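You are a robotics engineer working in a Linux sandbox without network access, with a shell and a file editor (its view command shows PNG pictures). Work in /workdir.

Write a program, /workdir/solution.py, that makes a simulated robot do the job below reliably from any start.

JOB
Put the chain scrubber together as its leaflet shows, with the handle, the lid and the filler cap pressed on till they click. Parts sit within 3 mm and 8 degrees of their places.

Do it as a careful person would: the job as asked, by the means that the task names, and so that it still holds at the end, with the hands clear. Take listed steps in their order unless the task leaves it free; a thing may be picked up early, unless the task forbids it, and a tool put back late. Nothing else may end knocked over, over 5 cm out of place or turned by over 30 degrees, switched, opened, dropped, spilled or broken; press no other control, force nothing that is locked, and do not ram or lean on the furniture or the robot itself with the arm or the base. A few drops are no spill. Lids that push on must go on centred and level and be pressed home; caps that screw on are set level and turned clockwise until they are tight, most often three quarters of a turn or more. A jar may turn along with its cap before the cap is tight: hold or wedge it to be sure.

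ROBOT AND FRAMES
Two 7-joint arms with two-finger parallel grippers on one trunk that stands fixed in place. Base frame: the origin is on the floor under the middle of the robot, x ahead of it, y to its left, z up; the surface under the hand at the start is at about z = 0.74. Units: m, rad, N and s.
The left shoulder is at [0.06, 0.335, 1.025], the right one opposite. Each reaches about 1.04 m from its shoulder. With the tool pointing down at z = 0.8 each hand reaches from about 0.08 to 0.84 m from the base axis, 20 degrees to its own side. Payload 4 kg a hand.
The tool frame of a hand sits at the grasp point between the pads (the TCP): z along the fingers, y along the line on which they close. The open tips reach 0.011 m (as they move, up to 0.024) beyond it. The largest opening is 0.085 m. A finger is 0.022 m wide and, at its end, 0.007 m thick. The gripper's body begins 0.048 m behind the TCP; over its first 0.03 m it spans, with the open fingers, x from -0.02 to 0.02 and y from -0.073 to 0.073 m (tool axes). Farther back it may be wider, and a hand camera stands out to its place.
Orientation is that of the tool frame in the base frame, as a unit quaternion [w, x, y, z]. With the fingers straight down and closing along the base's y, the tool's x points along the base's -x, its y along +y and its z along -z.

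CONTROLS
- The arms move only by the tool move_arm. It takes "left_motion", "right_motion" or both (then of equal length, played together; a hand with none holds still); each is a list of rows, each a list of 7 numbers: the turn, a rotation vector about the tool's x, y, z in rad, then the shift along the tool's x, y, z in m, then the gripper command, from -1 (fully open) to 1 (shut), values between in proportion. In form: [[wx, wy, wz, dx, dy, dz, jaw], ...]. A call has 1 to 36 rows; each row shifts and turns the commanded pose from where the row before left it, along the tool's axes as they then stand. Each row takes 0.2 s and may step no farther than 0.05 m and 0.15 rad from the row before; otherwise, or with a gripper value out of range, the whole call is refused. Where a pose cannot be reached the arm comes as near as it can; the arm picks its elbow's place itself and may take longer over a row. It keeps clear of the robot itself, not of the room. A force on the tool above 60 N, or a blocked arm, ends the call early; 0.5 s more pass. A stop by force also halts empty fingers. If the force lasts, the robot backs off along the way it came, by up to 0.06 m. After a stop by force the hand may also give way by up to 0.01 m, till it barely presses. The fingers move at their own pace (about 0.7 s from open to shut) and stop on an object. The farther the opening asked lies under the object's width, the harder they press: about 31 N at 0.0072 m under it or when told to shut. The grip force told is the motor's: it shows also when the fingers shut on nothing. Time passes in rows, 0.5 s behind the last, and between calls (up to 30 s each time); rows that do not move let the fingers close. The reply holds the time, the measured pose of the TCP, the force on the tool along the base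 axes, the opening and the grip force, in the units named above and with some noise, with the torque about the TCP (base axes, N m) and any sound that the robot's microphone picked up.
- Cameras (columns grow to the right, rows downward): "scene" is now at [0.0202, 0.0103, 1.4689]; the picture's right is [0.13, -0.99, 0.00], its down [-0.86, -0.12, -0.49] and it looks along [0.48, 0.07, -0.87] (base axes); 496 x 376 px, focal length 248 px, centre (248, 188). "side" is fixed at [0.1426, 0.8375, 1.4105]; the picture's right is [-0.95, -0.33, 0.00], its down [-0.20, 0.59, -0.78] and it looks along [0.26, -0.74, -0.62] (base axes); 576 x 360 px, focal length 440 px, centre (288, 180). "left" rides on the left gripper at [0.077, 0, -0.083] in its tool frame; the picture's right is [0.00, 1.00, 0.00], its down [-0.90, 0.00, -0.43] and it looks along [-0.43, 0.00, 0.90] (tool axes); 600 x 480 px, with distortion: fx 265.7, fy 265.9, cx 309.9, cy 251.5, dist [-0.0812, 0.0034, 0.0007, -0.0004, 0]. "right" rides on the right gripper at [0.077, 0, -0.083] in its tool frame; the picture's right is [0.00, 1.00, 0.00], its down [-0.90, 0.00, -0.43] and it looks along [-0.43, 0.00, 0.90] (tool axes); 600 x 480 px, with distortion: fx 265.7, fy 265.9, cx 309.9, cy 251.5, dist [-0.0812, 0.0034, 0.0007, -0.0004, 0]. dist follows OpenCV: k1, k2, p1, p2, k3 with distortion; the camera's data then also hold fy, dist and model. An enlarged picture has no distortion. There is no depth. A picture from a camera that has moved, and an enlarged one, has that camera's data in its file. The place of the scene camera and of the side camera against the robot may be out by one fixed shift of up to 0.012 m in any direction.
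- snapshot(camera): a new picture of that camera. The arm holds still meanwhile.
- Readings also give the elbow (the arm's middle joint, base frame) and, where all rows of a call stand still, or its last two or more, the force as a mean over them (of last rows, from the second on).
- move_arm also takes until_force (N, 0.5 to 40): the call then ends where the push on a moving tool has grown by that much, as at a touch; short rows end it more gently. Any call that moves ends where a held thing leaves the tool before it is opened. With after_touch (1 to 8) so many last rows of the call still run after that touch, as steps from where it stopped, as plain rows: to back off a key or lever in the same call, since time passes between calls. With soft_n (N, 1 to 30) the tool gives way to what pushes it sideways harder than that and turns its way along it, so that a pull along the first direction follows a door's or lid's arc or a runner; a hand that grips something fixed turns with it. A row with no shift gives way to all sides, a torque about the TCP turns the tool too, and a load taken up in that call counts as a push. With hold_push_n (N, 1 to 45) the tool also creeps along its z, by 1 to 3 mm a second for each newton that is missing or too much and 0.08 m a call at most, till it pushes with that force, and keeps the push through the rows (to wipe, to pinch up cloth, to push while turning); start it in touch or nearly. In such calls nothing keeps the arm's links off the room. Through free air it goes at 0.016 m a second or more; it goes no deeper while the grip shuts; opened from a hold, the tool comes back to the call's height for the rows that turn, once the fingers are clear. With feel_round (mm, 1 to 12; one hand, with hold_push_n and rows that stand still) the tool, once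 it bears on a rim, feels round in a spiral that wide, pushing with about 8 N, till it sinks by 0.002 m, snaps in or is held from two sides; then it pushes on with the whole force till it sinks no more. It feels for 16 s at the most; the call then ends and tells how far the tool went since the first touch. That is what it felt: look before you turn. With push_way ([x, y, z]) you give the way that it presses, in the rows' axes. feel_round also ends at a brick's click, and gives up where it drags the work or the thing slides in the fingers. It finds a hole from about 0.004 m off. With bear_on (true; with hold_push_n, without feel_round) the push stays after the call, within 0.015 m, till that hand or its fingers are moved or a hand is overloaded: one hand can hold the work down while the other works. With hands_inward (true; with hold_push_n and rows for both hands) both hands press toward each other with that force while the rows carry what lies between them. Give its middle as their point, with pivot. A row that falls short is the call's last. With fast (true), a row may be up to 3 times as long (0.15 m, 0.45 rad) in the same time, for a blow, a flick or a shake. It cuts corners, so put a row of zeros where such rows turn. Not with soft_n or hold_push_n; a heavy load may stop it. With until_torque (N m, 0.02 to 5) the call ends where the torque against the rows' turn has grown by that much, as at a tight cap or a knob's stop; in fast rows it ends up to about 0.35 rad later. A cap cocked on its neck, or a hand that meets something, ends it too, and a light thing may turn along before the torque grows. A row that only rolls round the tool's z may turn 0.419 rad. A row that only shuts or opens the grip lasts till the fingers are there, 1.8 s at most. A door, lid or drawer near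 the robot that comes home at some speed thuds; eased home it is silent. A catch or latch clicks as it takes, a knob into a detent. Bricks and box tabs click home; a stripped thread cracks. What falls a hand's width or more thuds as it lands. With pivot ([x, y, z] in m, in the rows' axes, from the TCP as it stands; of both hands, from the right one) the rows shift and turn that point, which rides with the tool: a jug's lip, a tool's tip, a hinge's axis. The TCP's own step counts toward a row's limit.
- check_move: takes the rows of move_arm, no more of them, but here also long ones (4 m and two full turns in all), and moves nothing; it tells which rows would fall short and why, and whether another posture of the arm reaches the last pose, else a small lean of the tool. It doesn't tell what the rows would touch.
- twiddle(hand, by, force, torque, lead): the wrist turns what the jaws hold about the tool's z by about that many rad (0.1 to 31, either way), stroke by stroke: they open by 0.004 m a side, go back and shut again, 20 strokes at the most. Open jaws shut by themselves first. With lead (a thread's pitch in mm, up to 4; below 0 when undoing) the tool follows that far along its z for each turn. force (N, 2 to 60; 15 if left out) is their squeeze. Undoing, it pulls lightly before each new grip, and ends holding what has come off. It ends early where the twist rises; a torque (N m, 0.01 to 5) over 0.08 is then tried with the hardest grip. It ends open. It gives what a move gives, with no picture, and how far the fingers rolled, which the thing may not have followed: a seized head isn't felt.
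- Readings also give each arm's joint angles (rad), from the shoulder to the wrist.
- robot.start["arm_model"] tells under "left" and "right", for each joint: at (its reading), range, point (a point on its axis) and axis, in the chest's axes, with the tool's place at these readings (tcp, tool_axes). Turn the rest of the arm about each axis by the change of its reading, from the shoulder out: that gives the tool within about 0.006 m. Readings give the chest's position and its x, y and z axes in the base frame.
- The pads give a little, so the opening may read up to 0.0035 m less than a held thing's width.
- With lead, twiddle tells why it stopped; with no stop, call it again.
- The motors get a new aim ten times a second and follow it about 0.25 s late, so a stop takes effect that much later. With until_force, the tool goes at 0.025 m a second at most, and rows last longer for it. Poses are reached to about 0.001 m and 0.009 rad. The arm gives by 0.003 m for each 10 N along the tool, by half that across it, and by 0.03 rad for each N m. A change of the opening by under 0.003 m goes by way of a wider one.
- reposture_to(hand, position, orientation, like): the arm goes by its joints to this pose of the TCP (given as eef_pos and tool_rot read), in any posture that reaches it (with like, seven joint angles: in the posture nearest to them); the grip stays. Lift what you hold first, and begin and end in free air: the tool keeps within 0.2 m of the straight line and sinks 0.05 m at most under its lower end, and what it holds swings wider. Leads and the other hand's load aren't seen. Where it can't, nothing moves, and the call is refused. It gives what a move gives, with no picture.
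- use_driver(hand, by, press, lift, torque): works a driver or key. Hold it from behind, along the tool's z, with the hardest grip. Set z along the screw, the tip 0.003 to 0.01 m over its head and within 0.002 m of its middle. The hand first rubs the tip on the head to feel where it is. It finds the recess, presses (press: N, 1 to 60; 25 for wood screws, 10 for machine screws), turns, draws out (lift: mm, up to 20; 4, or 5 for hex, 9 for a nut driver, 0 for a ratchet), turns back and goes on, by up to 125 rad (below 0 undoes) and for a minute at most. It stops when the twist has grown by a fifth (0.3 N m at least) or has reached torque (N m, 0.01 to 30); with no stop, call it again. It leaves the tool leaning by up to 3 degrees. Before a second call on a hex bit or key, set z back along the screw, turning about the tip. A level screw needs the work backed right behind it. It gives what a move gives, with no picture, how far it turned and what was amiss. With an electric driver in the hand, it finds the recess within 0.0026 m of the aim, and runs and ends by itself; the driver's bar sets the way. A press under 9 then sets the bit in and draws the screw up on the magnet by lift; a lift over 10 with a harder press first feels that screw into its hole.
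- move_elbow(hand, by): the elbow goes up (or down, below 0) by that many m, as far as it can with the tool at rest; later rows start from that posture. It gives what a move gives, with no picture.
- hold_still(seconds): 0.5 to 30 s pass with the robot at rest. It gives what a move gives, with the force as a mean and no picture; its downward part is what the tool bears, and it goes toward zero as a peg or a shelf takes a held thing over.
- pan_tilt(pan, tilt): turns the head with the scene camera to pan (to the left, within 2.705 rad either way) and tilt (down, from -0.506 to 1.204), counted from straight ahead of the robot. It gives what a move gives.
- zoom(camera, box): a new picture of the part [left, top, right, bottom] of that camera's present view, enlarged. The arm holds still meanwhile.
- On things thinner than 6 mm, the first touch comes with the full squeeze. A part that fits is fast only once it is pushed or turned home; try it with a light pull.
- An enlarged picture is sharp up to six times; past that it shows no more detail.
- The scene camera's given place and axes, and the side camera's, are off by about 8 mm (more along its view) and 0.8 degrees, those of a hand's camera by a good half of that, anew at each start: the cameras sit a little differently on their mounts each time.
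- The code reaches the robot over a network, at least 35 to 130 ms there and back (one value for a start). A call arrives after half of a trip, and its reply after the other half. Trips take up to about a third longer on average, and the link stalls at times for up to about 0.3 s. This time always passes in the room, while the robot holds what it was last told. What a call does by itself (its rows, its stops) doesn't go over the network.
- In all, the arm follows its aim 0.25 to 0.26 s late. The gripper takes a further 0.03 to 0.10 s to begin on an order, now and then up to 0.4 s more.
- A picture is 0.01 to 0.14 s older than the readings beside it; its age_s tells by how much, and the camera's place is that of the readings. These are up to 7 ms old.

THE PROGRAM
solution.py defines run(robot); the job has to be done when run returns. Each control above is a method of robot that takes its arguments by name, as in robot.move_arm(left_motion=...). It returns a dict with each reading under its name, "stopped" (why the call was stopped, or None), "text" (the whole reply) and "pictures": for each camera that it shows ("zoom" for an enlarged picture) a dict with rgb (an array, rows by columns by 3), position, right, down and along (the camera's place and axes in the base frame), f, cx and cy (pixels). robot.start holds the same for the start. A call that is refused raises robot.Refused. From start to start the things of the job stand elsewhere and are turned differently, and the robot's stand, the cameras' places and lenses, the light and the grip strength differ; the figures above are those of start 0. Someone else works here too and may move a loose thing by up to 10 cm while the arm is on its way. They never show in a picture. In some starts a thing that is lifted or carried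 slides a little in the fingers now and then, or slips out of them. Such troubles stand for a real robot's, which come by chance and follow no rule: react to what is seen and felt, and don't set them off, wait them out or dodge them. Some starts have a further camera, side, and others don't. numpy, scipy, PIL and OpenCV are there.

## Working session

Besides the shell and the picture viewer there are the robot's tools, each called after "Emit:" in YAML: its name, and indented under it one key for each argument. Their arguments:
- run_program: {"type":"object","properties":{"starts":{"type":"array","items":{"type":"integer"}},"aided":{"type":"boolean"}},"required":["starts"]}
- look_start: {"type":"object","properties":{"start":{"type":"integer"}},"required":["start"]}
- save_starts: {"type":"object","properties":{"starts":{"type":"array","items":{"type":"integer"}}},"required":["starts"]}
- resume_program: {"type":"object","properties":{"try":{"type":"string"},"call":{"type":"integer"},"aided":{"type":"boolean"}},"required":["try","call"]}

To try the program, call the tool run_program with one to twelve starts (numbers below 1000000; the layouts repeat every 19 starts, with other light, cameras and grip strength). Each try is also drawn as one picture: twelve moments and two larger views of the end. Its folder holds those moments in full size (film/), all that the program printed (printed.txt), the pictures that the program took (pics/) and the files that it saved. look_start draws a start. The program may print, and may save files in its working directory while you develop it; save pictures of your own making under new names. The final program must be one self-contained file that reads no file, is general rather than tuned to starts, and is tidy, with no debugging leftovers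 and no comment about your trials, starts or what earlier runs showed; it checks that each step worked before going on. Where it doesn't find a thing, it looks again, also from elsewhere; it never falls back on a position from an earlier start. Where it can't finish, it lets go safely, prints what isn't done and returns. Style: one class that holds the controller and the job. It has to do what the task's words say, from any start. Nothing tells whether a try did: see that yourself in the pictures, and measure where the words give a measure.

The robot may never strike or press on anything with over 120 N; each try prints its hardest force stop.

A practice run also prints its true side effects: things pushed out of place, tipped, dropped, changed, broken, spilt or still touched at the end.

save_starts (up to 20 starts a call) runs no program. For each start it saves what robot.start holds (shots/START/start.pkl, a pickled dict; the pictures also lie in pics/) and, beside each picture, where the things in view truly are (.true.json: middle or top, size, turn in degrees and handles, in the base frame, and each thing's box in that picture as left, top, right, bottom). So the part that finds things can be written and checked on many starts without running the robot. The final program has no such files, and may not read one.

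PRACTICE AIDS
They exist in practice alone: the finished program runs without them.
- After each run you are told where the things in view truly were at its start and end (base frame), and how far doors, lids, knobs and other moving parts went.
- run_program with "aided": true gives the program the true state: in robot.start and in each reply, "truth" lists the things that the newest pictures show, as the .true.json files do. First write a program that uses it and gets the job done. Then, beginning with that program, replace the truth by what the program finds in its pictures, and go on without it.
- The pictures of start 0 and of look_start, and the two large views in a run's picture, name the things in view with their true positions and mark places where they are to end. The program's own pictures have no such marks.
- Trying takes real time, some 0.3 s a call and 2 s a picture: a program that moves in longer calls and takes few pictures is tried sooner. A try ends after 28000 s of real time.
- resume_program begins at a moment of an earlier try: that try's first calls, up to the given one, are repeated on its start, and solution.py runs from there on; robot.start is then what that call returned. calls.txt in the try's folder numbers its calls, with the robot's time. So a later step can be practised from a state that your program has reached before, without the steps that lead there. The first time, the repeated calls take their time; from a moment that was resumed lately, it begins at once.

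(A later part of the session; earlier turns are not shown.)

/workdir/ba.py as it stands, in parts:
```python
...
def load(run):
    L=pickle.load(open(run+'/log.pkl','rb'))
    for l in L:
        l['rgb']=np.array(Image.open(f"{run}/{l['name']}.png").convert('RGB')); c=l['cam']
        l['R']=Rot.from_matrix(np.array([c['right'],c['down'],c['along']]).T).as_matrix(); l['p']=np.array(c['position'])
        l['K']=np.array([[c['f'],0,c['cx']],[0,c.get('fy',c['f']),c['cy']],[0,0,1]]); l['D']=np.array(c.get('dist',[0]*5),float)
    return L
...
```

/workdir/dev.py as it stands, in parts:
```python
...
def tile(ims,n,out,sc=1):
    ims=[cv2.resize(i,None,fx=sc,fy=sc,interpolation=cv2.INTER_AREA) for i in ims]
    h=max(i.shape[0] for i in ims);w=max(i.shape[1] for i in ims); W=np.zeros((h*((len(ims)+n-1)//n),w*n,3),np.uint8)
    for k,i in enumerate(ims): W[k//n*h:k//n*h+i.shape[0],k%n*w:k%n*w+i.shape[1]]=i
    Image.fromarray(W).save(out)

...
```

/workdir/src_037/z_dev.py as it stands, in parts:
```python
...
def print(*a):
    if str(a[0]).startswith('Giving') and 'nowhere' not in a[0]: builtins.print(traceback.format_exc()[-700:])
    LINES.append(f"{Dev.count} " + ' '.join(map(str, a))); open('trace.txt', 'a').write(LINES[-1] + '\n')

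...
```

View /workdir/runs/037_start10409/film.png

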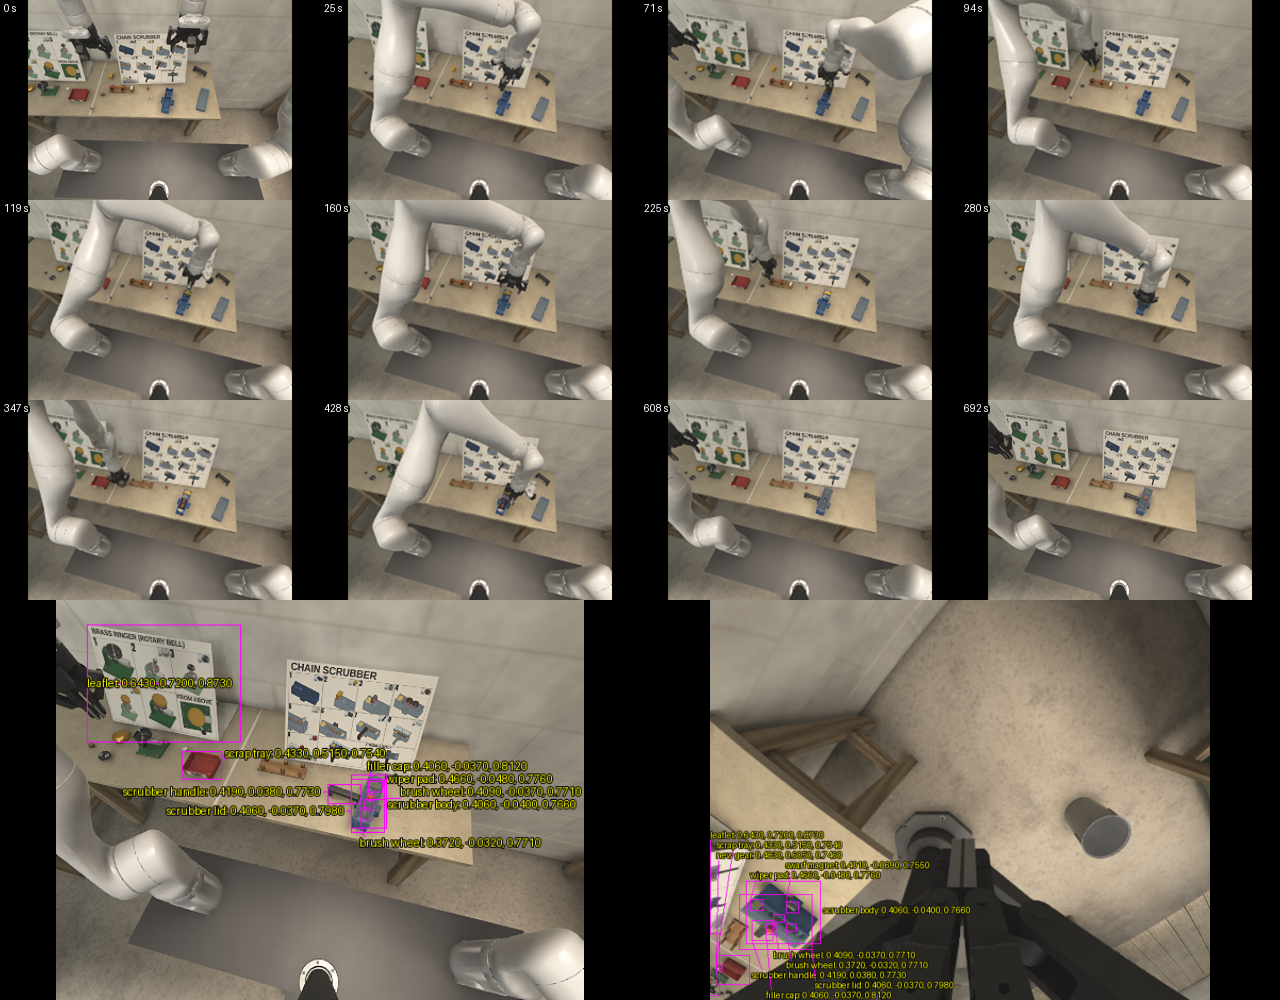

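```bash
cd /workdir && python3 - <<'E'
exec(open('/workdir/dev.py').read())
r='runs/037_start10409/pics/'
ims=[cv2.resize((255*(np.asarray(Image.open(r+n+'_zoom.png').convert('RGB'))/255)**0.7).astype(np.uint8),(600,480)) for n in ['244','252','265','267','274','282','293','419']]
tile(ims,4,'v/a.png',0.55)
E
```

```text
(no output)
```

View /workdir/v/a.png

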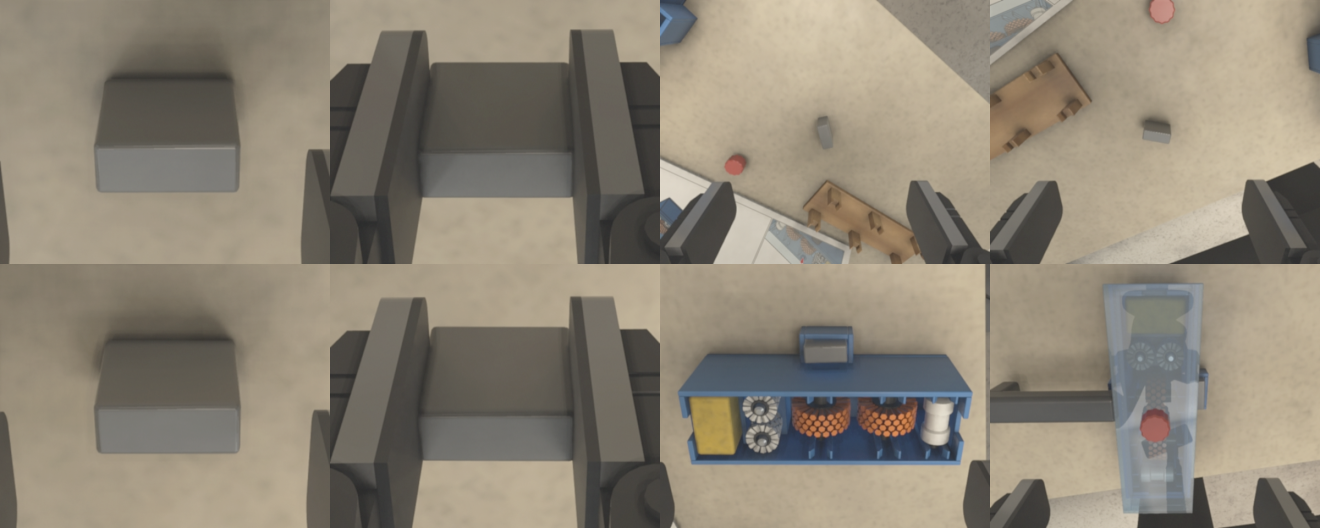

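Emit:
run_program:
  starts: [190000,190005,190006,190011,190012,190017,190018,570002,570008,570011,570012,570018]

```text
start 190000: the program ran to its end; ended at 579 s after 331 calls; force stops 0; side effects: none; picture: runs/038_start190000/film.png
truly, at the start (base frame, m): scrubber body middle [0.356, 0.031, 0.766], turned 180.0 degrees; brush wheel middle [0.436, 0.357, 0.765], turned -94.0 degrees; brush wheel middle [0.431, 0.29, 0.765], turned -94.0 degrees; guide roller middle [0.428, 0.232, 0.765], turned -94.0 degrees; side brush middle [0.402, 0.467, 0.75], turned 173.0 degrees; side brush middle [0.445, 0.107, 0.75], turned -120.0 degrees; wiper pad middle [0.397, 0.175, 0.754], turned 22.0 degrees; swarf magnet middle [0.322, 0.39, 0.751], turned -164.0 degrees; scrubber handle middle [0.321, -0.236, 0.76], turned -143.0 degrees; scrubber lid middle [0.383, -0.108, 0.751], turned 27.0 degrees; filler cap middle [0.447, 0.151, 0.748], turned 0.0 degrees; leaflet middle [0.597, 0.118, 0.873], turned -89.0 degrees; scrap tray middle [0.383, 0.565, 0.754], turned -90.0 degrees; brush stand middle [0.432, 0.298, 0.754], turned -94.0 degrees; new gear middle [0.433, 0.655, 0.746], turned -90.0 degrees; leaflet middle [0.594, 0.77, 0.873], turned -90.0 degrees
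truly, at the end (base frame, m): scrubber body middle [0.357, 0.032, 0.766], turned 180.0 degrees; brush wheel middle [0.323, 0.034, 0.771], turned 180.0 degrees; brush wheel middle [0.36, 0.034, 0.771], turned 179.0 degrees; guide roller middle [0.295, 0.034, 0.778], turned 180.0 degrees; side brush middle [0.392, 0.044, 0.776], turned 112.0 degrees; side brush middle [0.392, 0.025, 0.776], turned -129.0 degrees; wiper pad middle [0.418, 0.035, 0.776], turned 0.0 degrees; swarf magnet middle [0.358, 0.002, 0.755], turned 180.0 degrees; scrubber handle middle [0.358, 0.11, 0.773], turned 180.0 degrees; scrubber lid middle [0.357, 0.034, 0.798], turned 0.0 degrees; filler cap middle [0.357, 0.034, 0.812], turned 1.0 degrees; scrap tray middle [0.383, 0.565, 0.754], turned -90.0 degrees; new gear middle [0.433, 0.655, 0.746], turned -90.0 degrees; leaflet middle [0.594, 0.77, 0.873], turned -90.0 degrees; brush stand middle [0.432, 0.297, 0.754], turned -94.0 degrees
The chain scrubber is assembled.

start 190005: the program ran to its end; ended at 881 s after 448 calls; force stops 0; side effects: none; picture: runs/038_start190005/film.png
truly, at the start (base frame, m): scrubber body middle [0.463, -0.047, 0.766], turned 120.0 degrees; brush wheel middle [0.475, 0.257, 0.765], turned -93.0 degrees; brush wheel middle [0.472, 0.189, 0.765], turned -93.0 degrees; guide roller middle [0.469, 0.131, 0.765], turned -93.0 degrees; side brush middle [0.424, 0.072, 0.75], turned -158.0 degrees; side brush middle [0.469, -0.194, 0.75], turned 9.0 degrees; wiper pad middle [0.542, 0.288, 0.754], turned -115.0 degrees; swarf magnet middle [0.623, 0.209, 0.751], turned -99.0 degrees; scrubber handle middle [0.44, -0.333, 0.76], turned -32.0 degrees; scrubber lid middle [0.537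, -0.264, 0.751], turned -90.0 degrees; filler cap middle [0.442, -0.246, 0.748], turned -67.0 degrees; brush stand middle [0.472, 0.197, 0.754], turned -93.0 degrees; scrap tray middle [0.483, 0.415, 0.754], turned -90.0 degrees; leaflet middle [0.685, -0.09, 0.873], turned -88.0 degrees; new gear middle [0.533, 0.505, 0.746], turned -90.0 degrees
truly, at the end (base frame, m): scrubber body middle [0.444, -0.116, 0.766], turned 91.0 degrees; brush wheel middle [0.446, -0.12, 0.771], turned -88.0 degrees; brush wheel middle [0.445, -0.082, 0.771], turned -89.0 degrees; guide roller middle [0.445, -0.055, 0.778], turned -88.0 degrees; side brush middle [0.457, -0.151, 0.776], turned 132.0 degrees; side brush middle [0.437, -0.152, 0.776], turned -21.0 degrees; wiper pad middle [0.448, -0.177, 0.776], turned 90.0 degrees; swarf magnet middle [0.414, -0.117, 0.755], turned 92.0 degrees; scrubber handle middle [0.522, -0.114, 0.773], turned 91.0 degrees; scrubber lid middle [0.446, -0.117, 0.799], turned -89.0 degrees; filler cap middle [0.446, -0.117, 0.813], turned -63.0 degrees; new gear middle [0.533, 0.505, 0.746], turned -90.0 degrees; scrap tray middle [0.483, 0.415, 0.754], turned -90.0 degrees; leaflet middle [0.693, 0.62, 0.873], turned -90.0 degrees
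Trouble: the body was lost from sight.
Trouble: the left hand did not arrive (stopped in row 15 (left hand): the held thing left the tool; the commanded pose is now the measured one).
The chain scrubber is assembled.

start 190006: the program ran to its end; ended at 537 s after 329 calls; force stops 0; side effects: none; picture: runs/038_start190006/film.png
truly, at the start (base frame, m): scrubber body middle [0.36, 0.131, 0.766], turned -92.0 degrees; brush wheel middle [0.37, 0.371, 0.765], turned -83.0 degrees; brush wheel middle [0.379, 0.304, 0.765], turned -83.0 degrees; guide roller middle [0.386, 0.246, 0.765], turned -83.0 degrees; side brush middle [0.443, 0.436, 0.75], turned 132.0 degrees; side brush middle [0.352, -0.015, 0.75], turned 118.0 degrees; wiper pad middle [0.295, 0.334, 0.754], turned -115.0 degrees; swarf magnet middle [0.303, 0.417, 0.751], turned -87.0 degrees; scrubber handle middle [0.258, -0.127, 0.76], turned 125.0 degrees; scrubber lid middle [0.416, -0.138, 0.751], turned -6.0 degrees; filler cap middle [0.31, 0.001, 0.748], turned 85.0 degrees; leaflet middle [0.544, 0.15, 0.873], turned -90.0 degrees; scrap tray middle [0.333, 0.615, 0.754], turned -90.0 degrees; new gear middle [0.383, 0.705, 0.746], turned -90.0 degrees; leaflet middle [0.544, 0.82, 0.873], turned -90.0 degrees; brush stand middle [0.378, 0.312, 0.754], turned -83.0 degrees
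truly, at the end (base frame, m): scrubber body middle [0.36, 0.133, 0.766], turned -92.0 degrees; brush wheel middle [0.356, 0.098, 0.771], turned -91.0 degrees; brush wheel middle [0.357, 0.136, 0.771], turned -92.0 degrees; guide roller middle [0.355, 0.071, 0.778], turned -91.0 degrees; side brush middle [0.349, 0.168, 0.776], turned 105.0 degrees; side brush middle [0.368, 0.167, 0.776], turned 138.0 degrees; wiper pad middle [0.359, 0.194, 0.776], turned -92.0 degrees; swarf magnet middle [0.39, 0.131, 0.755], turned -92.0 degrees; scrubber handle middle [0.282, 0.135, 0.773], turned -92.0 degrees; scrubber lid middle [0.358, 0.133, 0.798], turned 88.0 degrees; filler cap middle [0.358, 0.133, 0.812], turned 79.0 degrees; scrap tray middle [0.333, 0.615, 0.754], turned -90.0 degrees; new gear middle [0.383, 0.705, 0.746], turned -90.0 degrees; leaflet middle [0.544, 0.82, 0.873], turned -90.0 degrees; brush stand middle [0.377, 0.312, 0.754], turned -83.0 degrees
The chain scrubber is assembled.

start 190011: the program ran to its end; ended at 574 s after 345 calls; force stops 0; side effects: none; picture: runs/038_start190011/film.png
truly, at the start (base frame, m): scrubber body middle [0.425, 0.096, 0.766], turned -164.0 degrees; brush wheel middle [0.449, 0.338, 0.765], turned -114.0 degrees; brush wheel middle [0.422, 0.276, 0.765], turned -114.0 degrees; guide roller middle [0.398, 0.223, 0.765], turned -114.0 degrees; side brush middle [0.366, -0.023, 0.75], turned -78.0 degrees; side brush middle [0.503, 0.01, 0.75], turned 160.0 degrees; wiper pad middle [0.323, 0.252, 0.754], turned 111.0 degrees; swarf magnet middle [0.547, 0.349, 0.751], turned 104.0 degrees; scrubber handle middle [0.354, -0.124, 0.76], turned -161.0 degrees; scrubber lid middle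 [0.462, -0.136, 0.751], turned -64.0 degrees; filler cap middle [0.522, -0.266, 0.748], turned -141.0 degrees; leaflet middle [0.643, 0.099, 0.873], turned -93.0 degrees; brush stand middle [0.425, 0.284, 0.754], turned -114.0 degrees
truly, at the end (base frame, m): scrubber body middle [0.406, 0.063, 0.766], turned -164.0 degrees; brush wheel middle [0.372, 0.055, 0.771], turned -164.0 degrees; brush wheel middle [0.409, 0.066, 0.771], turned -164.0 degrees; guide roller middle [0.346, 0.048, 0.778], turned -164.0 degrees; side brush middle [0.437, 0.084, 0.776], turned -72.0 degrees; side brush middle [0.442, 0.066, 0.776], turned 178.0 degrees; wiper pad middle [0.465, 0.081, 0.776], turned 15.0 degrees; swarf magnet middle [0.415, 0.034, 0.755], turned -164.0 degrees; scrubber handle middle [0.385, 0.139, 0.773], turned -164.0 degrees; scrubber lid middle [0.405, 0.065, 0.798], turned 16.0 degrees; filler cap middle [0.405, 0.065, 0.812], turned -95.0 degrees; scrap tray middle [0.433, 0.565, 0.754], turned -90.0 degrees; new gear middle [0.483, 0.655, 0.746], turned -90.0 degrees; leaflet middle [0.643, 0.77, 0.873], turned -90.0 degrees
The chain scrubber is assembled.

start 190012: the program ran to its end; ended at 971 s after 475 calls; force stops 0; side effects: none; picture: runs/038_start190012/film.png
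truly, at the start (base frame, m): scrubber body middle [0.371, 0.023, 0.766], turned -174.0 degrees; brush wheel middle [0.373, 0.245, 0.765], turned -61.0 degrees; brush wheel middle [0.406, 0.186, 0.765], turned -61.0 degrees; guide roller middle [0.434, 0.135, 0.765], turned -61.0 degrees; side brush middle [0.39, 0.337, 0.75], turned -112.0 degrees; side brush middle [0.296, 0.404, 0.75], turned 91.0 degrees; wiper pad middle [0.563, 0.307, 0.754], turned -7.0 degrees; swarf magnet middle [0.312, 0.139, 0.751], turned 97.0 degrees; scrubber handle middle [0.348, -0.194, 0.76], turned 57.0 degrees; scrubber lid middle [0.366, -0.088, 0.751], turned 179.0 degrees; filler cap middle [0.273, -0.176, 0.748], turned 38.0 degrees; brush stand middle [0.402, 0.193, 0.754], turned -61.0 degrees; leaflet middle [0.596, 0.061, 0.873], turned -90.0 degrees; scrap tray middle [0.383, 0.565, 0.754], turned -90.0 degrees
truly, at the end (base frame, m): scrubber body middle [0.371, 0.028, 0.766], turned -177.0 degrees; brush wheel middle [0.374, 0.031, 0.771], turned 3.0 degrees; brush wheel middle [0.336, 0.028, 0.771], turned 4.0 degrees; guide roller middle [0.309, 0.027, 0.778], turned 3.0 degrees; side brush middle [0.405, 0.043, 0.776], turned -146.0 degrees; side brush middle [0.406, 0.022, 0.776], turned 47.0 degrees; wiper pad middle [0.432, 0.033, 0.776], turned -176.0 degrees; swarf magnet middle [0.372, -0.002, 0.755], turned 4.0 degrees; scrubber handle middle [0.366, 0.107, 0.773], turned -176.0 degrees; scrubber lid middle [0.37, 0.031, 0.798], turned -176.0 degrees; filler cap middle [0.37, 0.031, 0.812], turned 72.0 degrees; scrap tray middle [0.383, 0.565, 0.754], turned -90.0 degrees; new gear middle [0.433, 0.655, 0.746], turned -90.0 degrees; leaflet middle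 [0.594, 0.77, 0.873], turned -90.0 degrees
Trouble: the left hand did not arrive (stopped in row 5 (left hand): the force on the tool changed by as much as was asked; the commanded pose now lies on the row's line, as far along as the tool got).
Trouble: the left hand did not arrive (out of reach).
Trouble: the lid has slipped out.
The chain scrubber is assembled.

start 190017: the program ran to its end; ended at 585 s after 329 calls; force stops 0; side effects: none; picture: runs/038_start190017/film.png
truly, at the start (base frame, m): scrubber body middle [0.401, 0.117, 0.766], turned -95.0 degrees; brush wheel middle [0.449, 0.362, 0.765], turned -91.0 degrees; brush wheel middle [0.448, 0.294, 0.765], turned -91.0 degrees; guide roller middle [0.447, 0.236, 0.765], turned -91.0 degrees; side brush middle [0.514, 0.195, 0.75], turned 164.0 degrees; side brush middle [0.362, 0.232, 0.75], turned -31.0 degrees; wiper pad middle [0.645, 0.361, 0.754], turned 169.0 degrees; swarf magnet middle [0.61, 0.407, 0.751], turned -151.0 degrees; scrubber handle middle [0.504, -0.229, 0.76], turned 98.0 degrees; scrubber lid middle [0.437, -0.086, 0.751], turned 79.0 degrees; filler cap middle [0.411, -0.203, 0.748], turned 49.0 degrees; brush stand middle [0.448, 0.302, 0.754], turned -91.0 degrees; leaflet middle [0.646, 0.089, 0.873], turned -92.0 degrees; scrap tray middle [0.433, 0.565, 0.754], turned -90.0 degrees
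truly, at the end (base frame, m): scrubber body middle [0.4, 0.121, 0.766], turned -96.0 degrees; brush wheel middle [0.394, 0.086, 0.771], turned -96.0 degrees; brush wheel middle [0.398, 0.125, 0.771], turned -96.0 degrees; guide roller middle [0.391, 0.06, 0.778], turned -96.0 degrees; side brush middle [0.391, 0.157, 0.776], turned 148.0 degrees; side brush middle [0.411, 0.156, 0.776], turned -27.0 degrees; wiper pad middle [0.405, 0.182, 0.776], turned 84.0 degrees; swarf magnet middle [0.43, 0.118, 0.755], turned 84.0 degrees; scrubber handle middle [0.321, 0.129, 0.773], turned -95.0 degrees; scrubber lid middle [0.397, 0.122, 0.798], turned 84.0 degrees; filler cap middle [0.397, 0.122, 0.812], turned 72.0 degrees; scrap tray middle [0.433, 0.565, 0.754], turned -90.0 degrees; new gear middle [0.483, 0.655, 0.746], turned -90.0 degrees; leaflet middle [0.644, 0.77, 0.873], turned -90.0 degrees; brush stand middle [0.448, 0.302, 0.754], turned -91.0 degrees
The chain scrubber is assembled.

start 190018: the program ran to its end; ended at 668 s after 382 calls; force stops 0; side effects: none; picture: runs/038_start190018/film.png
truly, at the start (base frame, m): scrubber body middle [0.353, -0.179, 0.766], turned 104.0 degrees; brush wheel middle [0.346, 0.208, 0.765], turned -80.0 degrees; brush wheel middle [0.358, 0.141, 0.765], turned -80.0 degrees; guide roller middle [0.368, 0.084, 0.765], turned -80.0 degrees; side brush middle [0.42, 0.354, 0.75], turned -12.0 degrees; side brush middle [0.239, -0.036, 0.75], turned -110.0 degrees; wiper pad middle [0.299, -0.044, 0.754], turned -117.0 degrees; swarf magnet middle [0.282, 0.057, 0.751], turned -165.0 degrees; scrubber handle middle [0.303, -0.379, 0.76], turned -177.0 degrees; scrubber lid middle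 [0.452, -0.366, 0.751], turned -48.0 degrees; filler cap middle [0.252, -0.241, 0.748], turned 19.0 degrees; leaflet middle [0.537, -0.007, 0.873], turned -89.0 degrees; brush stand middle [0.356, 0.149, 0.754], turned -80.0 degrees; scrap tray middle [0.333, 0.415, 0.754], turned -90.0 degrees
truly, at the end (base frame, m): scrubber body middle [0.313, -0.139, 0.766], turned 128.0 degrees; brush wheel middle [0.293, -0.11, 0.771], turned -52.0 degrees; brush wheel middle [0.317, -0.14, 0.771], turned -53.0 degrees; guide roller middle [0.276, -0.088, 0.778], turned -53.0 degrees; side brush middle [0.329, -0.171, 0.776], turned -59.0 degrees; side brush middle [0.344, -0.159, 0.776], turned -132.0 degrees; wiper pad middle [0.352, -0.184, 0.776], turned -51.0 degrees; swarf magnet middle [0.289, -0.157, 0.755], turned 128.0 degrees; scrubber handle middle [0.375, -0.09, 0.773], turned 128.0 degrees; scrubber lid middle [0.315, -0.137, 0.798], turned -52.0 degrees; filler cap middle [0.315, -0.137, 0.812], turned 28.0 degrees; leaflet middle [0.544, 0.62, 0.873], turned -90.0 degrees; new gear middle [0.383, 0.505, 0.746], turned -90.0 degrees; scrap tray middle [0.333, 0.415, 0.754], turned -90.0 degrees
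Trouble: the right hand did not arrive (stopped in row 10 (right hand): the held thing left the tool; the commanded pose is now the measured one).
The chain scrubber is assembled.

start 570002: the program ran to its end; ended at 607 s after 349 calls; force stops 0; side effects: none; picture: runs/038_start570002/film.png
truly, at the start (base frame, m): scrubber body middle [0.415, 0.078, 0.766], turned -70.0 degrees; brush wheel middle [0.456, 0.351, 0.765], turned -93.0 degrees; brush wheel middle [0.453, 0.283, 0.765], turned -93.0 degrees; guide roller middle [0.45, 0.225, 0.765], turned -93.0 degrees; side brush middle [0.341, 0.296, 0.75], turned -125.0 degrees; side brush middle [0.362, -0.061, 0.75], turned 166.0 degrees; wiper pad middle [0.37, 0.228, 0.754], turned -115.0 degrees; swarf magnet middle [0.53, 0.299, 0.751], turned 96.0 degrees; scrubber handle middle [0.531, -0.277, 0.76], turned -150.0 degrees; scrubber lid middle [0.43, -0.14, 0.751], turned -83.0 degrees; filler cap middle [0.32, -0.164, 0.748], turned -38.0 degrees; leaflet middle [0.596, 0.036, 0.873], turned -89.0 degrees; brush stand middle [0.453, 0.292, 0.754], turned -93.0 degrees; scrap tray middle [0.383, 0.515, 0.754], turned -90.0 degrees; new gear middle [0.433, 0.605, 0.746], turned -90.0 degrees; leaflet middle [0.594, 0.72, 0.873], turned -90.0 degrees
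truly, at the end (base frame, m): scrubber body middle [0.415, 0.08, 0.766], turned -70.0 degrees; brush wheel middle [0.424, 0.047, 0.771], turned -70.0 degrees; brush wheel middle [0.411, 0.082, 0.771], turned -70.0 degrees; guide roller middle [0.433, 0.021, 0.778], turned -71.0 degrees; side brush middle [0.391, 0.109, 0.776], turned -159.0 degrees; side brush middle [0.409, 0.116, 0.776], turned -171.0 degrees; wiper pad middle [0.392, 0.137, 0.776], turned -70.0 degrees; swarf magnet middle [0.442, 0.091, 0.755], turned -70.0 degrees; scrubber handle middle [0.34, 0.054, 0.773], turned -70.0 degrees; scrubber lid middle [0.412, 0.079, 0.798], turned -70.0 degrees; filler cap middle [0.412, 0.079, 0.812], turned -11.0 degrees; new gear middle [0.433, 0.605, 0.746], turned -90.0 degrees; scrap tray middle [0.383, 0.515, 0.754], turned -90.0 degrees; leaflet middle [0.594, 0.72, 0.873], turned -90.0 degrees
The chain scrubber is assembled.

start 570008: the program ran to its end; ended at 584 s after 332 calls; force stops 0; side effects: none; picture: runs/038_start570008/film.png
truly, at the start (base frame, m): scrubber body middle [0.303, 0.125, 0.766], turned 170.0 degrees; brush wheel middle [0.396, 0.412, 0.765], turned -92.0 degrees; brush wheel middle [0.394, 0.344, 0.765], turned -92.0 degrees; guide roller middle [0.392, 0.286, 0.765], turned -92.0 degrees; side brush middle [0.308, 0.516, 0.75], turned -94.0 degrees; side brush middle [0.247, 0.375, 0.75], turned -43.0 degrees; wiper pad middle [0.316, 0.225, 0.754], turned -94.0 degrees; swarf magnet middle [0.372, 0.207, 0.751], turned -89.0 degrees; scrubber handle middle [0.43, -0.155, 0.76], turned 60.0 degrees; scrubber lid middle [0.313, -0.023, 0.751], turned -61.0 degrees; filler cap middle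 [0.348, -0.187, 0.748], turned 44.0 degrees; leaflet middle [0.538, 0.175, 0.873], turned -90.0 degrees; brush stand middle [0.394, 0.353, 0.754], turned -92.0 degrees; scrap tray middle [0.333, 0.615, 0.754], turned -90.0 degrees; new gear middle [0.383, 0.705, 0.746], turned -90.0 degrees; leaflet middle [0.543, 0.82, 0.873], turned -90.0 degrees
truly, at the end (base frame, m): scrubber body middle [0.305, 0.129, 0.766], turned 170.0 degrees; brush wheel middle [0.271, 0.138, 0.771], turned 170.0 degrees; brush wheel middle [0.307, 0.131, 0.771], turned 169.0 degrees; guide roller middle [0.244, 0.143, 0.778], turned 170.0 degrees; side brush middle [0.341, 0.135, 0.776], turned -157.0 degrees; side brush middle [0.338, 0.116, 0.776], turned -76.0 degrees; wiper pad middle [0.365, 0.121, 0.776], turned 171.0 degrees; swarf magnet middle [0.299, 0.099, 0.755], turned 169.0 degrees; scrubber handle middle [0.319, 0.207, 0.773], turned 170.0 degrees; scrubber lid middle [0.305, 0.132, 0.798], turned -10.0 degrees; filler cap middle [0.305, 0.132, 0.812], turned 96.0 degrees; scrap tray middle [0.333, 0.615, 0.754], turned -90.0 degrees; new gear middle [0.383, 0.705, 0.746], turned -90.0 degrees; leaflet middle [0.543, 0.82, 0.873], turned -90.0 degrees; brush stand middle [0.393, 0.352, 0.754], turned -92.0 degrees
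The chain scrubber is assembled.

start 570011: the program ran to its end; ended at 608 s after 355 calls; force stops 0; side effects: none; picture: runs/038_start570011/film.png
truly, at the start (base frame, m): scrubber body middle [0.425, 0.096, 0.766], turned -164.0 degrees; brush wheel middle [0.449, 0.338, 0.765], turned -114.0 degrees; brush wheel middle [0.422, 0.276, 0.765], turned -114.0 degrees; guide roller middle [0.398, 0.223, 0.765], turned -114.0 degrees; side brush middle [0.366, -0.024, 0.75], turned -78.0 degrees; side brush middle [0.503, 0.01, 0.75], turned 160.0 degrees; wiper pad middle [0.323, 0.252, 0.754], turned 111.0 degrees; swarf magnet middle [0.547, 0.349, 0.751], turned 104.0 degrees; scrubber handle middle [0.354, -0.125, 0.76], turned -161.0 degrees; scrubber lid middle [0.462, -0.137, 0.751], turned -64.0 degrees; filler cap middle [0.522, -0.266, 0.748], turned -141.0 degrees; brush stand middle [0.425, 0.283, 0.754], turned -114.0 degrees; leaflet middle [0.643, 0.099, 0.873], turned -93.0 degrees; scrap tray middle [0.433, 0.565, 0.754], turned -90.0 degrees
truly, at the end (base frame, m): scrubber body middle [0.425, 0.057, 0.766], turned -162.0 degrees; brush wheel middle [0.391, 0.048, 0.771], turned -162.0 degrees; brush wheel middle [0.427, 0.061, 0.771], turned -161.0 degrees; guide roller middle [0.365, 0.041, 0.778], turned -161.0 degrees; side brush middle [0.454, 0.08, 0.776], turned -73.0 degrees; side brush middle [0.46, 0.061, 0.776], turned -179.0 degrees; wiper pad middle [0.482, 0.078, 0.776], turned 18.0 degrees; swarf magnet middle [0.434, 0.029, 0.755], turned 17.0 degrees; scrubber handle middle [0.401, 0.132, 0.773], turned -162.0 degrees; scrubber lid middle [0.424, 0.059, 0.798], turned 18.0 degrees;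 filler cap middle [0.424, 0.059, 0.812], turned -96.0 degrees; scrap tray middle [0.433, 0.565, 0.754], turned -90.0 degrees; new gear middle [0.483, 0.655, 0.746], turned -90.0 degrees; leaflet middle [0.644, 0.77, 0.873], turned -90.0 degrees
The chain scrubber is assembled.

start 570012: the program ran to its end; ended at 565 s after 328 calls; force stops 0; side effects: none; picture: runs/038_start570012/film.png
truly, at the start (base frame, m): scrubber body middle [0.371, 0.023, 0.766], turned -174.0 degrees; brush wheel middle [0.373, 0.245, 0.765], turned -61.0 degrees; brush wheel middle [0.406, 0.186, 0.765], turned -61.0 degrees; guide roller middle [0.434, 0.135, 0.765], turned -61.0 degrees; side brush middle [0.39, 0.337, 0.75], turned -112.0 degrees; side brush middle [0.296, 0.404, 0.75], turned 91.0 degrees; wiper pad middle [0.563, 0.307, 0.754], turned -7.0 degrees; swarf magnet middle [0.312, 0.139, 0.751], turned 97.0 degrees; scrubber handle middle [0.348, -0.194, 0.76], turned 57.0 degrees; scrubber lid middle [0.366, -0.088, 0.751], turned 179.0 degrees; filler cap middle [0.273, -0.176, 0.748], turned 38.0 degrees; leaflet middle [0.596, 0.061, 0.873], turned -90.0 degrees; brush stand middle [0.402, 0.193, 0.754], turned -61.0 degrees
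truly, at the end (base frame, m): scrubber body middle [0.369, 0.022, 0.766], turned -173.0 degrees; brush wheel middle [0.372, 0.025, 0.771], turned 6.0 degrees; brush wheel middle [0.334, 0.02, 0.771], turned 7.0 degrees; guide roller middle [0.307, 0.017, 0.778], turned 7.0 degrees; side brush middle [0.402, 0.038, 0.776], turned -164.0 degrees; side brush middle [0.405, 0.018, 0.776], turned 38.0 degrees; wiper pad middle [0.429, 0.03, 0.776], turned -173.0 degrees; swarf magnet middle [0.372, -0.008, 0.755], turned 7.0 degrees; scrubber handle middle [0.36, 0.1, 0.773], turned -173.0 degrees; scrubber lid middle [0.369, 0.024, 0.798], turned -173.0 degrees; filler cap middle [0.369, 0.024, 0.812], turned 46.0 degrees; scrap tray middle [0.383, 0.565, 0.754], turned -90.0 degrees; new gear middle [0.433, 0.655, 0.746], turned -90.0 degrees; leaflet middle [0.594, 0.77, 0.873], turned -90.0 degrees
The chain scrubber is assembled.

start 570018: the program ran to its end; ended at 586 s after 344 calls; force stops 0; side effects: none; picture: runs/038_start570018/film.png
truly, at the start (base frame, m): scrubber body middle [0.353, -0.179, 0.766], turned 104.0 degrees; brush wheel middle [0.346, 0.208, 0.765], turned -80.0 degrees; brush wheel middle [0.358, 0.141, 0.765], turned -80.0 degrees; guide roller middle [0.368, 0.084, 0.765], turned -80.0 degrees; side brush middle [0.42, 0.354, 0.75], turned -12.0 degrees; side brush middle [0.239, -0.036, 0.75], turned -110.0 degrees; wiper pad middle [0.299, -0.044, 0.754], turned -117.0 degrees; swarf magnet middle [0.282, 0.057, 0.751], turned -165.0 degrees; scrubber handle middle [0.303, -0.379, 0.76], turned -177.0 degrees; scrubber lid middle [0.452, -0.366, 0.751], turned -48.0 degrees; filler cap middle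 [0.252, -0.241, 0.748], turned 19.0 degrees; leaflet middle [0.537, -0.007, 0.873], turned -89.0 degrees; brush stand middle [0.356, 0.15, 0.754], turned -80.0 degrees
truly, at the end (base frame, m): scrubber body middle [0.312, -0.142, 0.766], turned 128.0 degrees; brush wheel middle [0.293, -0.113, 0.771], turned -53.0 degrees; brush wheel middle [0.316, -0.143, 0.771], turned -53.0 degrees; guide roller middle [0.276, -0.092, 0.778], turned -53.0 degrees; side brush middle [0.328, -0.174, 0.776], turned -57.0 degrees; side brush middle [0.343, -0.162, 0.776], turned -120.0 degrees; wiper pad middle [0.35, -0.188, 0.776], turned -52.0 degrees; swarf magnet middle [0.288, -0.16, 0.755], turned 128.0 degrees; scrubber handle middle [0.374, -0.094, 0.773], turned 128.0 degrees; scrubber lid middle [0.314, -0.14, 0.798], turned -52.0 degrees; filler cap middle [0.314, -0.14, 0.812], turned 29.0 degrees; leaflet middle [0.543, 0.62, 0.873], turned -90.0 degrees; new gear middle [0.383, 0.505, 0.746], turned -90.0 degrees; scrap tray middle [0.333, 0.415, 0.754], turned -90.0 degrees
The chain scrubber is assembled.
```

```bash
cd /workdir; for s in 190005 190012 190018; do echo == $s; ls runs/038_start$s/pics | grep png | sed 's/_zoom.png//; s/_scene.png/S/' | tr '\n' ' '; echo; done; cat runs/038_start190012/pics/058_zoom.json | head -c 700
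```

```text
== 190005
000_left.png 000_right.png 000S 000_side.png 008S 009 010 011 012 013 014 017 018 020 027S 028 029 030 031 032 033 036 037 039 042 044 047 051 052 055 057 060 062 066S 067 068 069 070 071 072 075 077 080 083 085 093 096 097 106 117 120 122 125 127 135 137 138 147 156 158 161 165 167 174 177 178 186 195 198 200 202 205 212 214 215 224 231 234 236 238 240 248 250 251 260 267 269 272 276 278 286 288 289 297 307 309 311 314 316 323 329S 330 331 332 333 334 335 337 339 341 344 346 353 355 356 366 373 383 387 389 391 394 396 403 405 406 414 422 424 426 428 430 437 439 440 450 457 459 461 464 466 473 475 476 484 
== 190012
000_left.png 000_right.png 000S 000_side.png 008S 009 010 011 012 013 014 017 018 020 023 025 028 034 035 037 040 042 045 049S 050 051 052 053 054 055 058 060 063 064 067 069 072 074 081S 082 083 084 085 086 087 090 092 095 098 100 108 122S 123 124 125 126 127 128 130 133 135 137 140 147 149 150 159 167 169 172 174 176 184 186 187 197 204 207 209 211 214 221 223 224 233 240 242 245 247 249 256 259 260 268 275 278 280 282 284 292 294 295 303 311 313 315 318 320 328 330 331 339 346 349 351 353 355 362 365 366 375 382 384 387 390 392 400 402 403 411 419 421 423 425 427 434 436 440S 441 442 443 444 445 446 448 450 452 454 456 463 465 466 476 484 486 488 491 493 500 502 503 511 
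== 190018
000_left.png 000_right.png 000S 000_side.png 008S 009 010 011 012 013 014 017 018 020 023 025 028 034 035 037 040 042 045 049S 050 051 052 053 054 055 058 060 069 071 072 082 093 096 104 106 107 116 126 128 136 138 139 148 156 159 166 168 169 178 186 188 196 198 199 208 216 218 225 227 228 237 245 247 254 260S 261 262 263 264 265 266 268 270 273 275 277 284 287 288 296 304 314 316 319 321 323 326 333 335 336 344 352 354 356 359 361 368 370 371 380 389 391 393 396 398 405 407 408 416 
{"position": [0.5697, 0.4257, 0.9295], "right": [0.9969, -0.0786, -0.0085], "down": [-0.0563, -0.7812, 0.6217], "along": [-0.0554, -0.6193, -0.7832], "f": 1327.0, "cx": 299.3, "cy": 366.0, "age_s": 0.053}
```

View /workdir/runs/038_start190012/film.png

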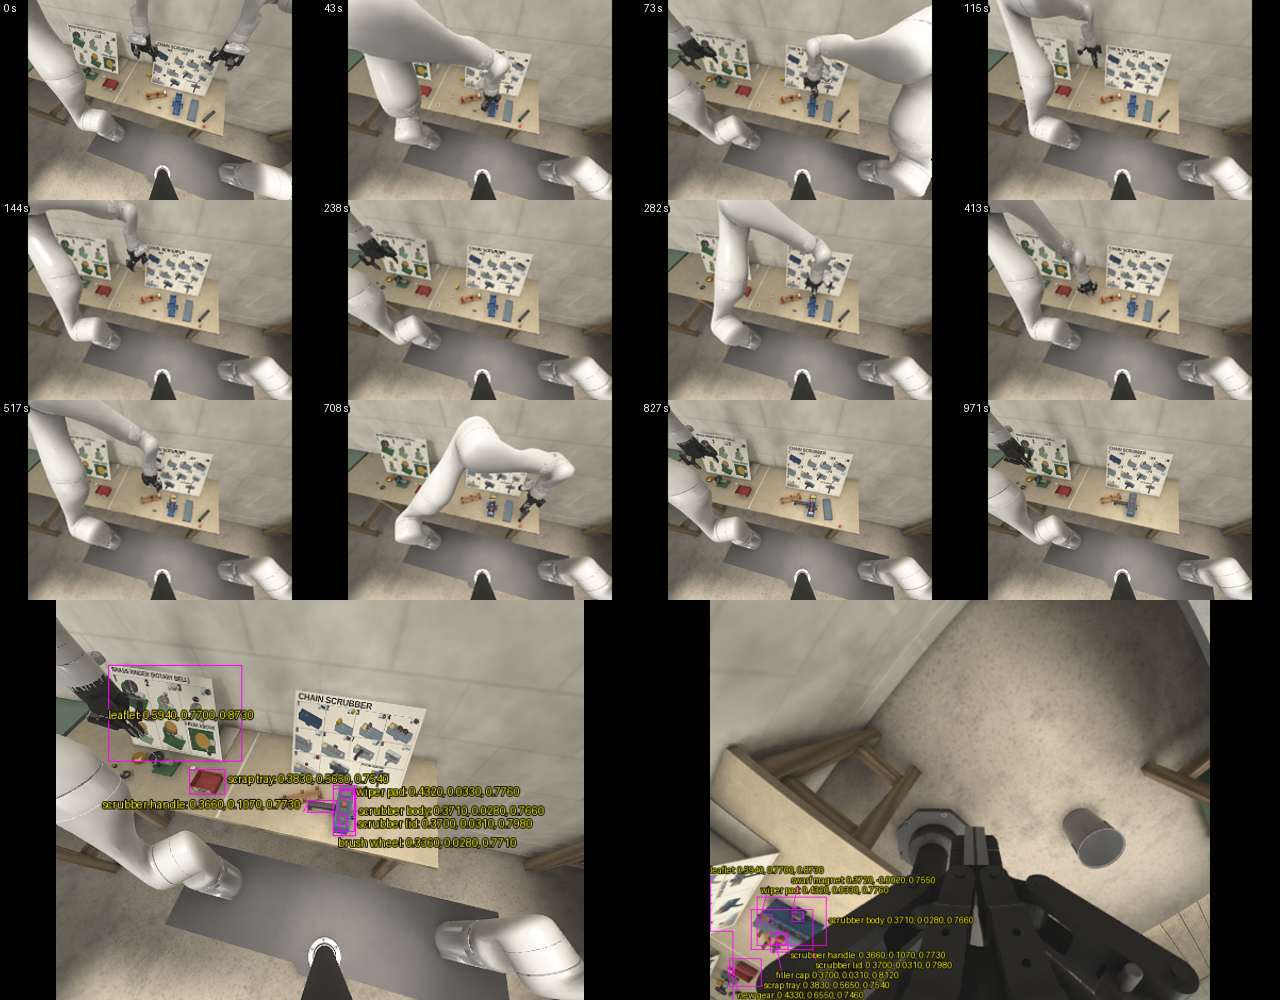

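```bash
cd /workdir && cat > pv.py <<'E'
# pv.py ncols scale run:n,n ... : raw pictures of a final-build run
exec(open('/workdir/dev.py').read())
ims=[]
for a in sys.argv[3:]:
    r,ns=a.split(':')
    for n in ns.split(','):
        f=glob.glob(f"runs/{r.replace('s','_start')}/pics/{n.zfill(3)}_*.png")[0]; j=json.load(open(f[:-3]+'json')); print(n,j['position'],j['along'])
        im=cv2.resize((255*(np.asarray(Image.open(f).convert('RGB'))/255)**0.7).astype(np.uint8),(600,480)); cv2.putText(im,r+' '+n,(5,30),0,1,(255,0,255),2); ims.append(im)
tile(ims,int(sys.argv[1]),'v/a.png',float(sys.argv[2]))
E
python3 pv.py 5 0.45 038s190012:58,60,63,64,69,74,92,98,100,108,130,133,137,140,147; sed -n 44,112p runs/038_start190012/calls.txt | tr '\n' ';'
```

```text
58 [0.5697, 0.4257, 0.9295] [-0.0554, -0.6193, -0.7832]
60 [0.5739, 0.4128, 0.8737] [-0.0707, -0.622, -0.7799]
63 [0.5767, 0.4255, 0.9313] [-0.0711, -0.6229, -0.7791]
64 [0.5767, 0.4255, 0.9313] [-0.0711, -0.6229, -0.7791]
69 [0.6149, 0.3146, 1.027] [-0.4254, 0.0148, -0.9049]
74 [0.5467, 0.392, 1.0171] [-0.1022, -0.4148, -0.9041]
92 [0.6136, 0.315, 1.021] [-0.437, 0.0126, -0.8993]
98 [0.4364, 0.3616, 0.8849] [0.8608, -0.2178, -0.4599]
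100 [0.5199, 0.3529, 0.8127] [0.8609, -0.2181, -0.4597]
108 [0.5409, 0.3462, 0.8477] [0.8632, -0.2097, -0.4591]
130 [0.4309, 0.236, 0.9524] [0.186, 0.3859, -0.9037]
133 [0.5685, 0.3221, 0.9542] [-0.4322, 0.011, -0.9017]
137 [0.5517, 0.3242, 0.9504] [-0.4322, -0.0026, -0.9018]
140 [0.5509, 0.3235, 0.8926] [-0.4309, -0.0026, -0.9024]
147 [0.5514, 0.3259, 0.9226] [-0.4308, -0.0028, -0.9024]
44 81.8 s zoom;45 81.9 s zoom;46 91.1 s move_arm;47 91.2 s zoom;48 94.5 s move_arm;49 94.7 s zoom;50 96.8 s move_arm;51 97.0 s zoom;52 97.2 s zoom;53 104.6 s move_arm;54 104.7 s zoom;55 109.7 s move_arm;56 109.8 s zoom;57 114.9 s move_arm;58 115.0 s zoom;59 119.2 s move_arm;60 119.4 s zoom;61 125.2 s move_arm;62 126.2 s move_arm;63 127.5 s move_arm;64 132.7 s move_arm;65 132.8 s snapshot;66 133.0 s zoom;67 133.1 s zoom;68 133.3 s zoom;69 133.4 s zoom;70 133.6 s zoom;71 133.7 s zoom;72 143.7 s move_arm;73 143.8 s zoom;74 148.3 s move_arm;75 148.4 s zoom;76 153.5 s move_arm;77 153.7 s zoom;78 184.2 s move_arm;79 184.4 s zoom;80 189.9 s move_arm;81 190.1 s zoom;82 191.4 s move_arm;83 193.3 s move_arm;84 194.4 s move_arm;85 195.2 s move_arm;86 196.8 s move_arm;87 198.6 s move_arm;88 198.7 s zoom;89 207.3 s move_arm;90 210.1 s move_arm;91 211.1 s move_arm;92 212.3 s move_arm;93 219.2 s move_arm;94 220.2 s move_arm;95 221.1 s move_arm;96 222.5 s move_arm;97 227.0 s move_arm;98 237.8 s reposture_to;99 237.9 s snapshot;100 238.1 s zoom;101 238.2 s zoom;102 238.3 s zoom;103 238.5 s zoom;104 238.6 s zoom;105 238.8 s zoom;106 248.5 s move_arm;107 248.6 s zoom;108 253.5 s move_arm;109 253.6 s zoom;110 258.6 s move_arm;111 258.7 s zoom;112 264.6 s move_arm;
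```

View /workdir/v/a.png

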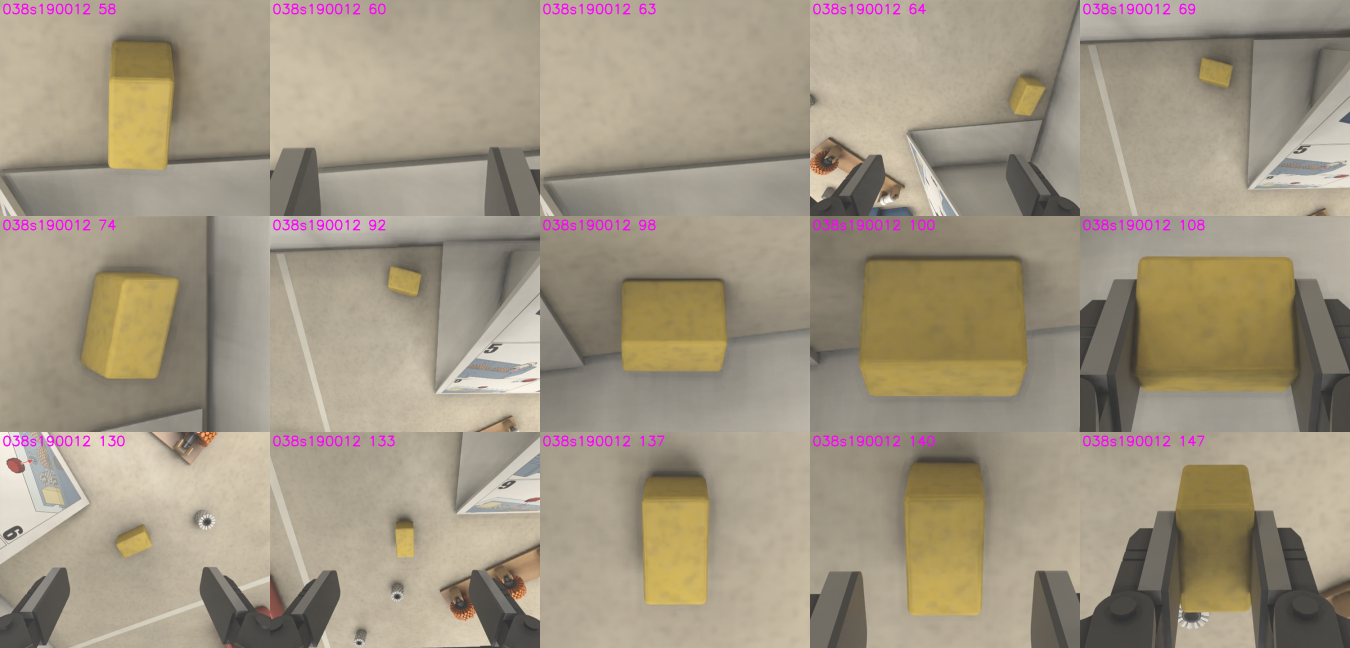

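```bash
cd /workdir && python3 pv.py 5 0.42 038s190005:18,20,323,337,366 038s190012:434,436,448,450,476 038s190018:247,254,268,270,296 | wc -l
```

```text
15
```

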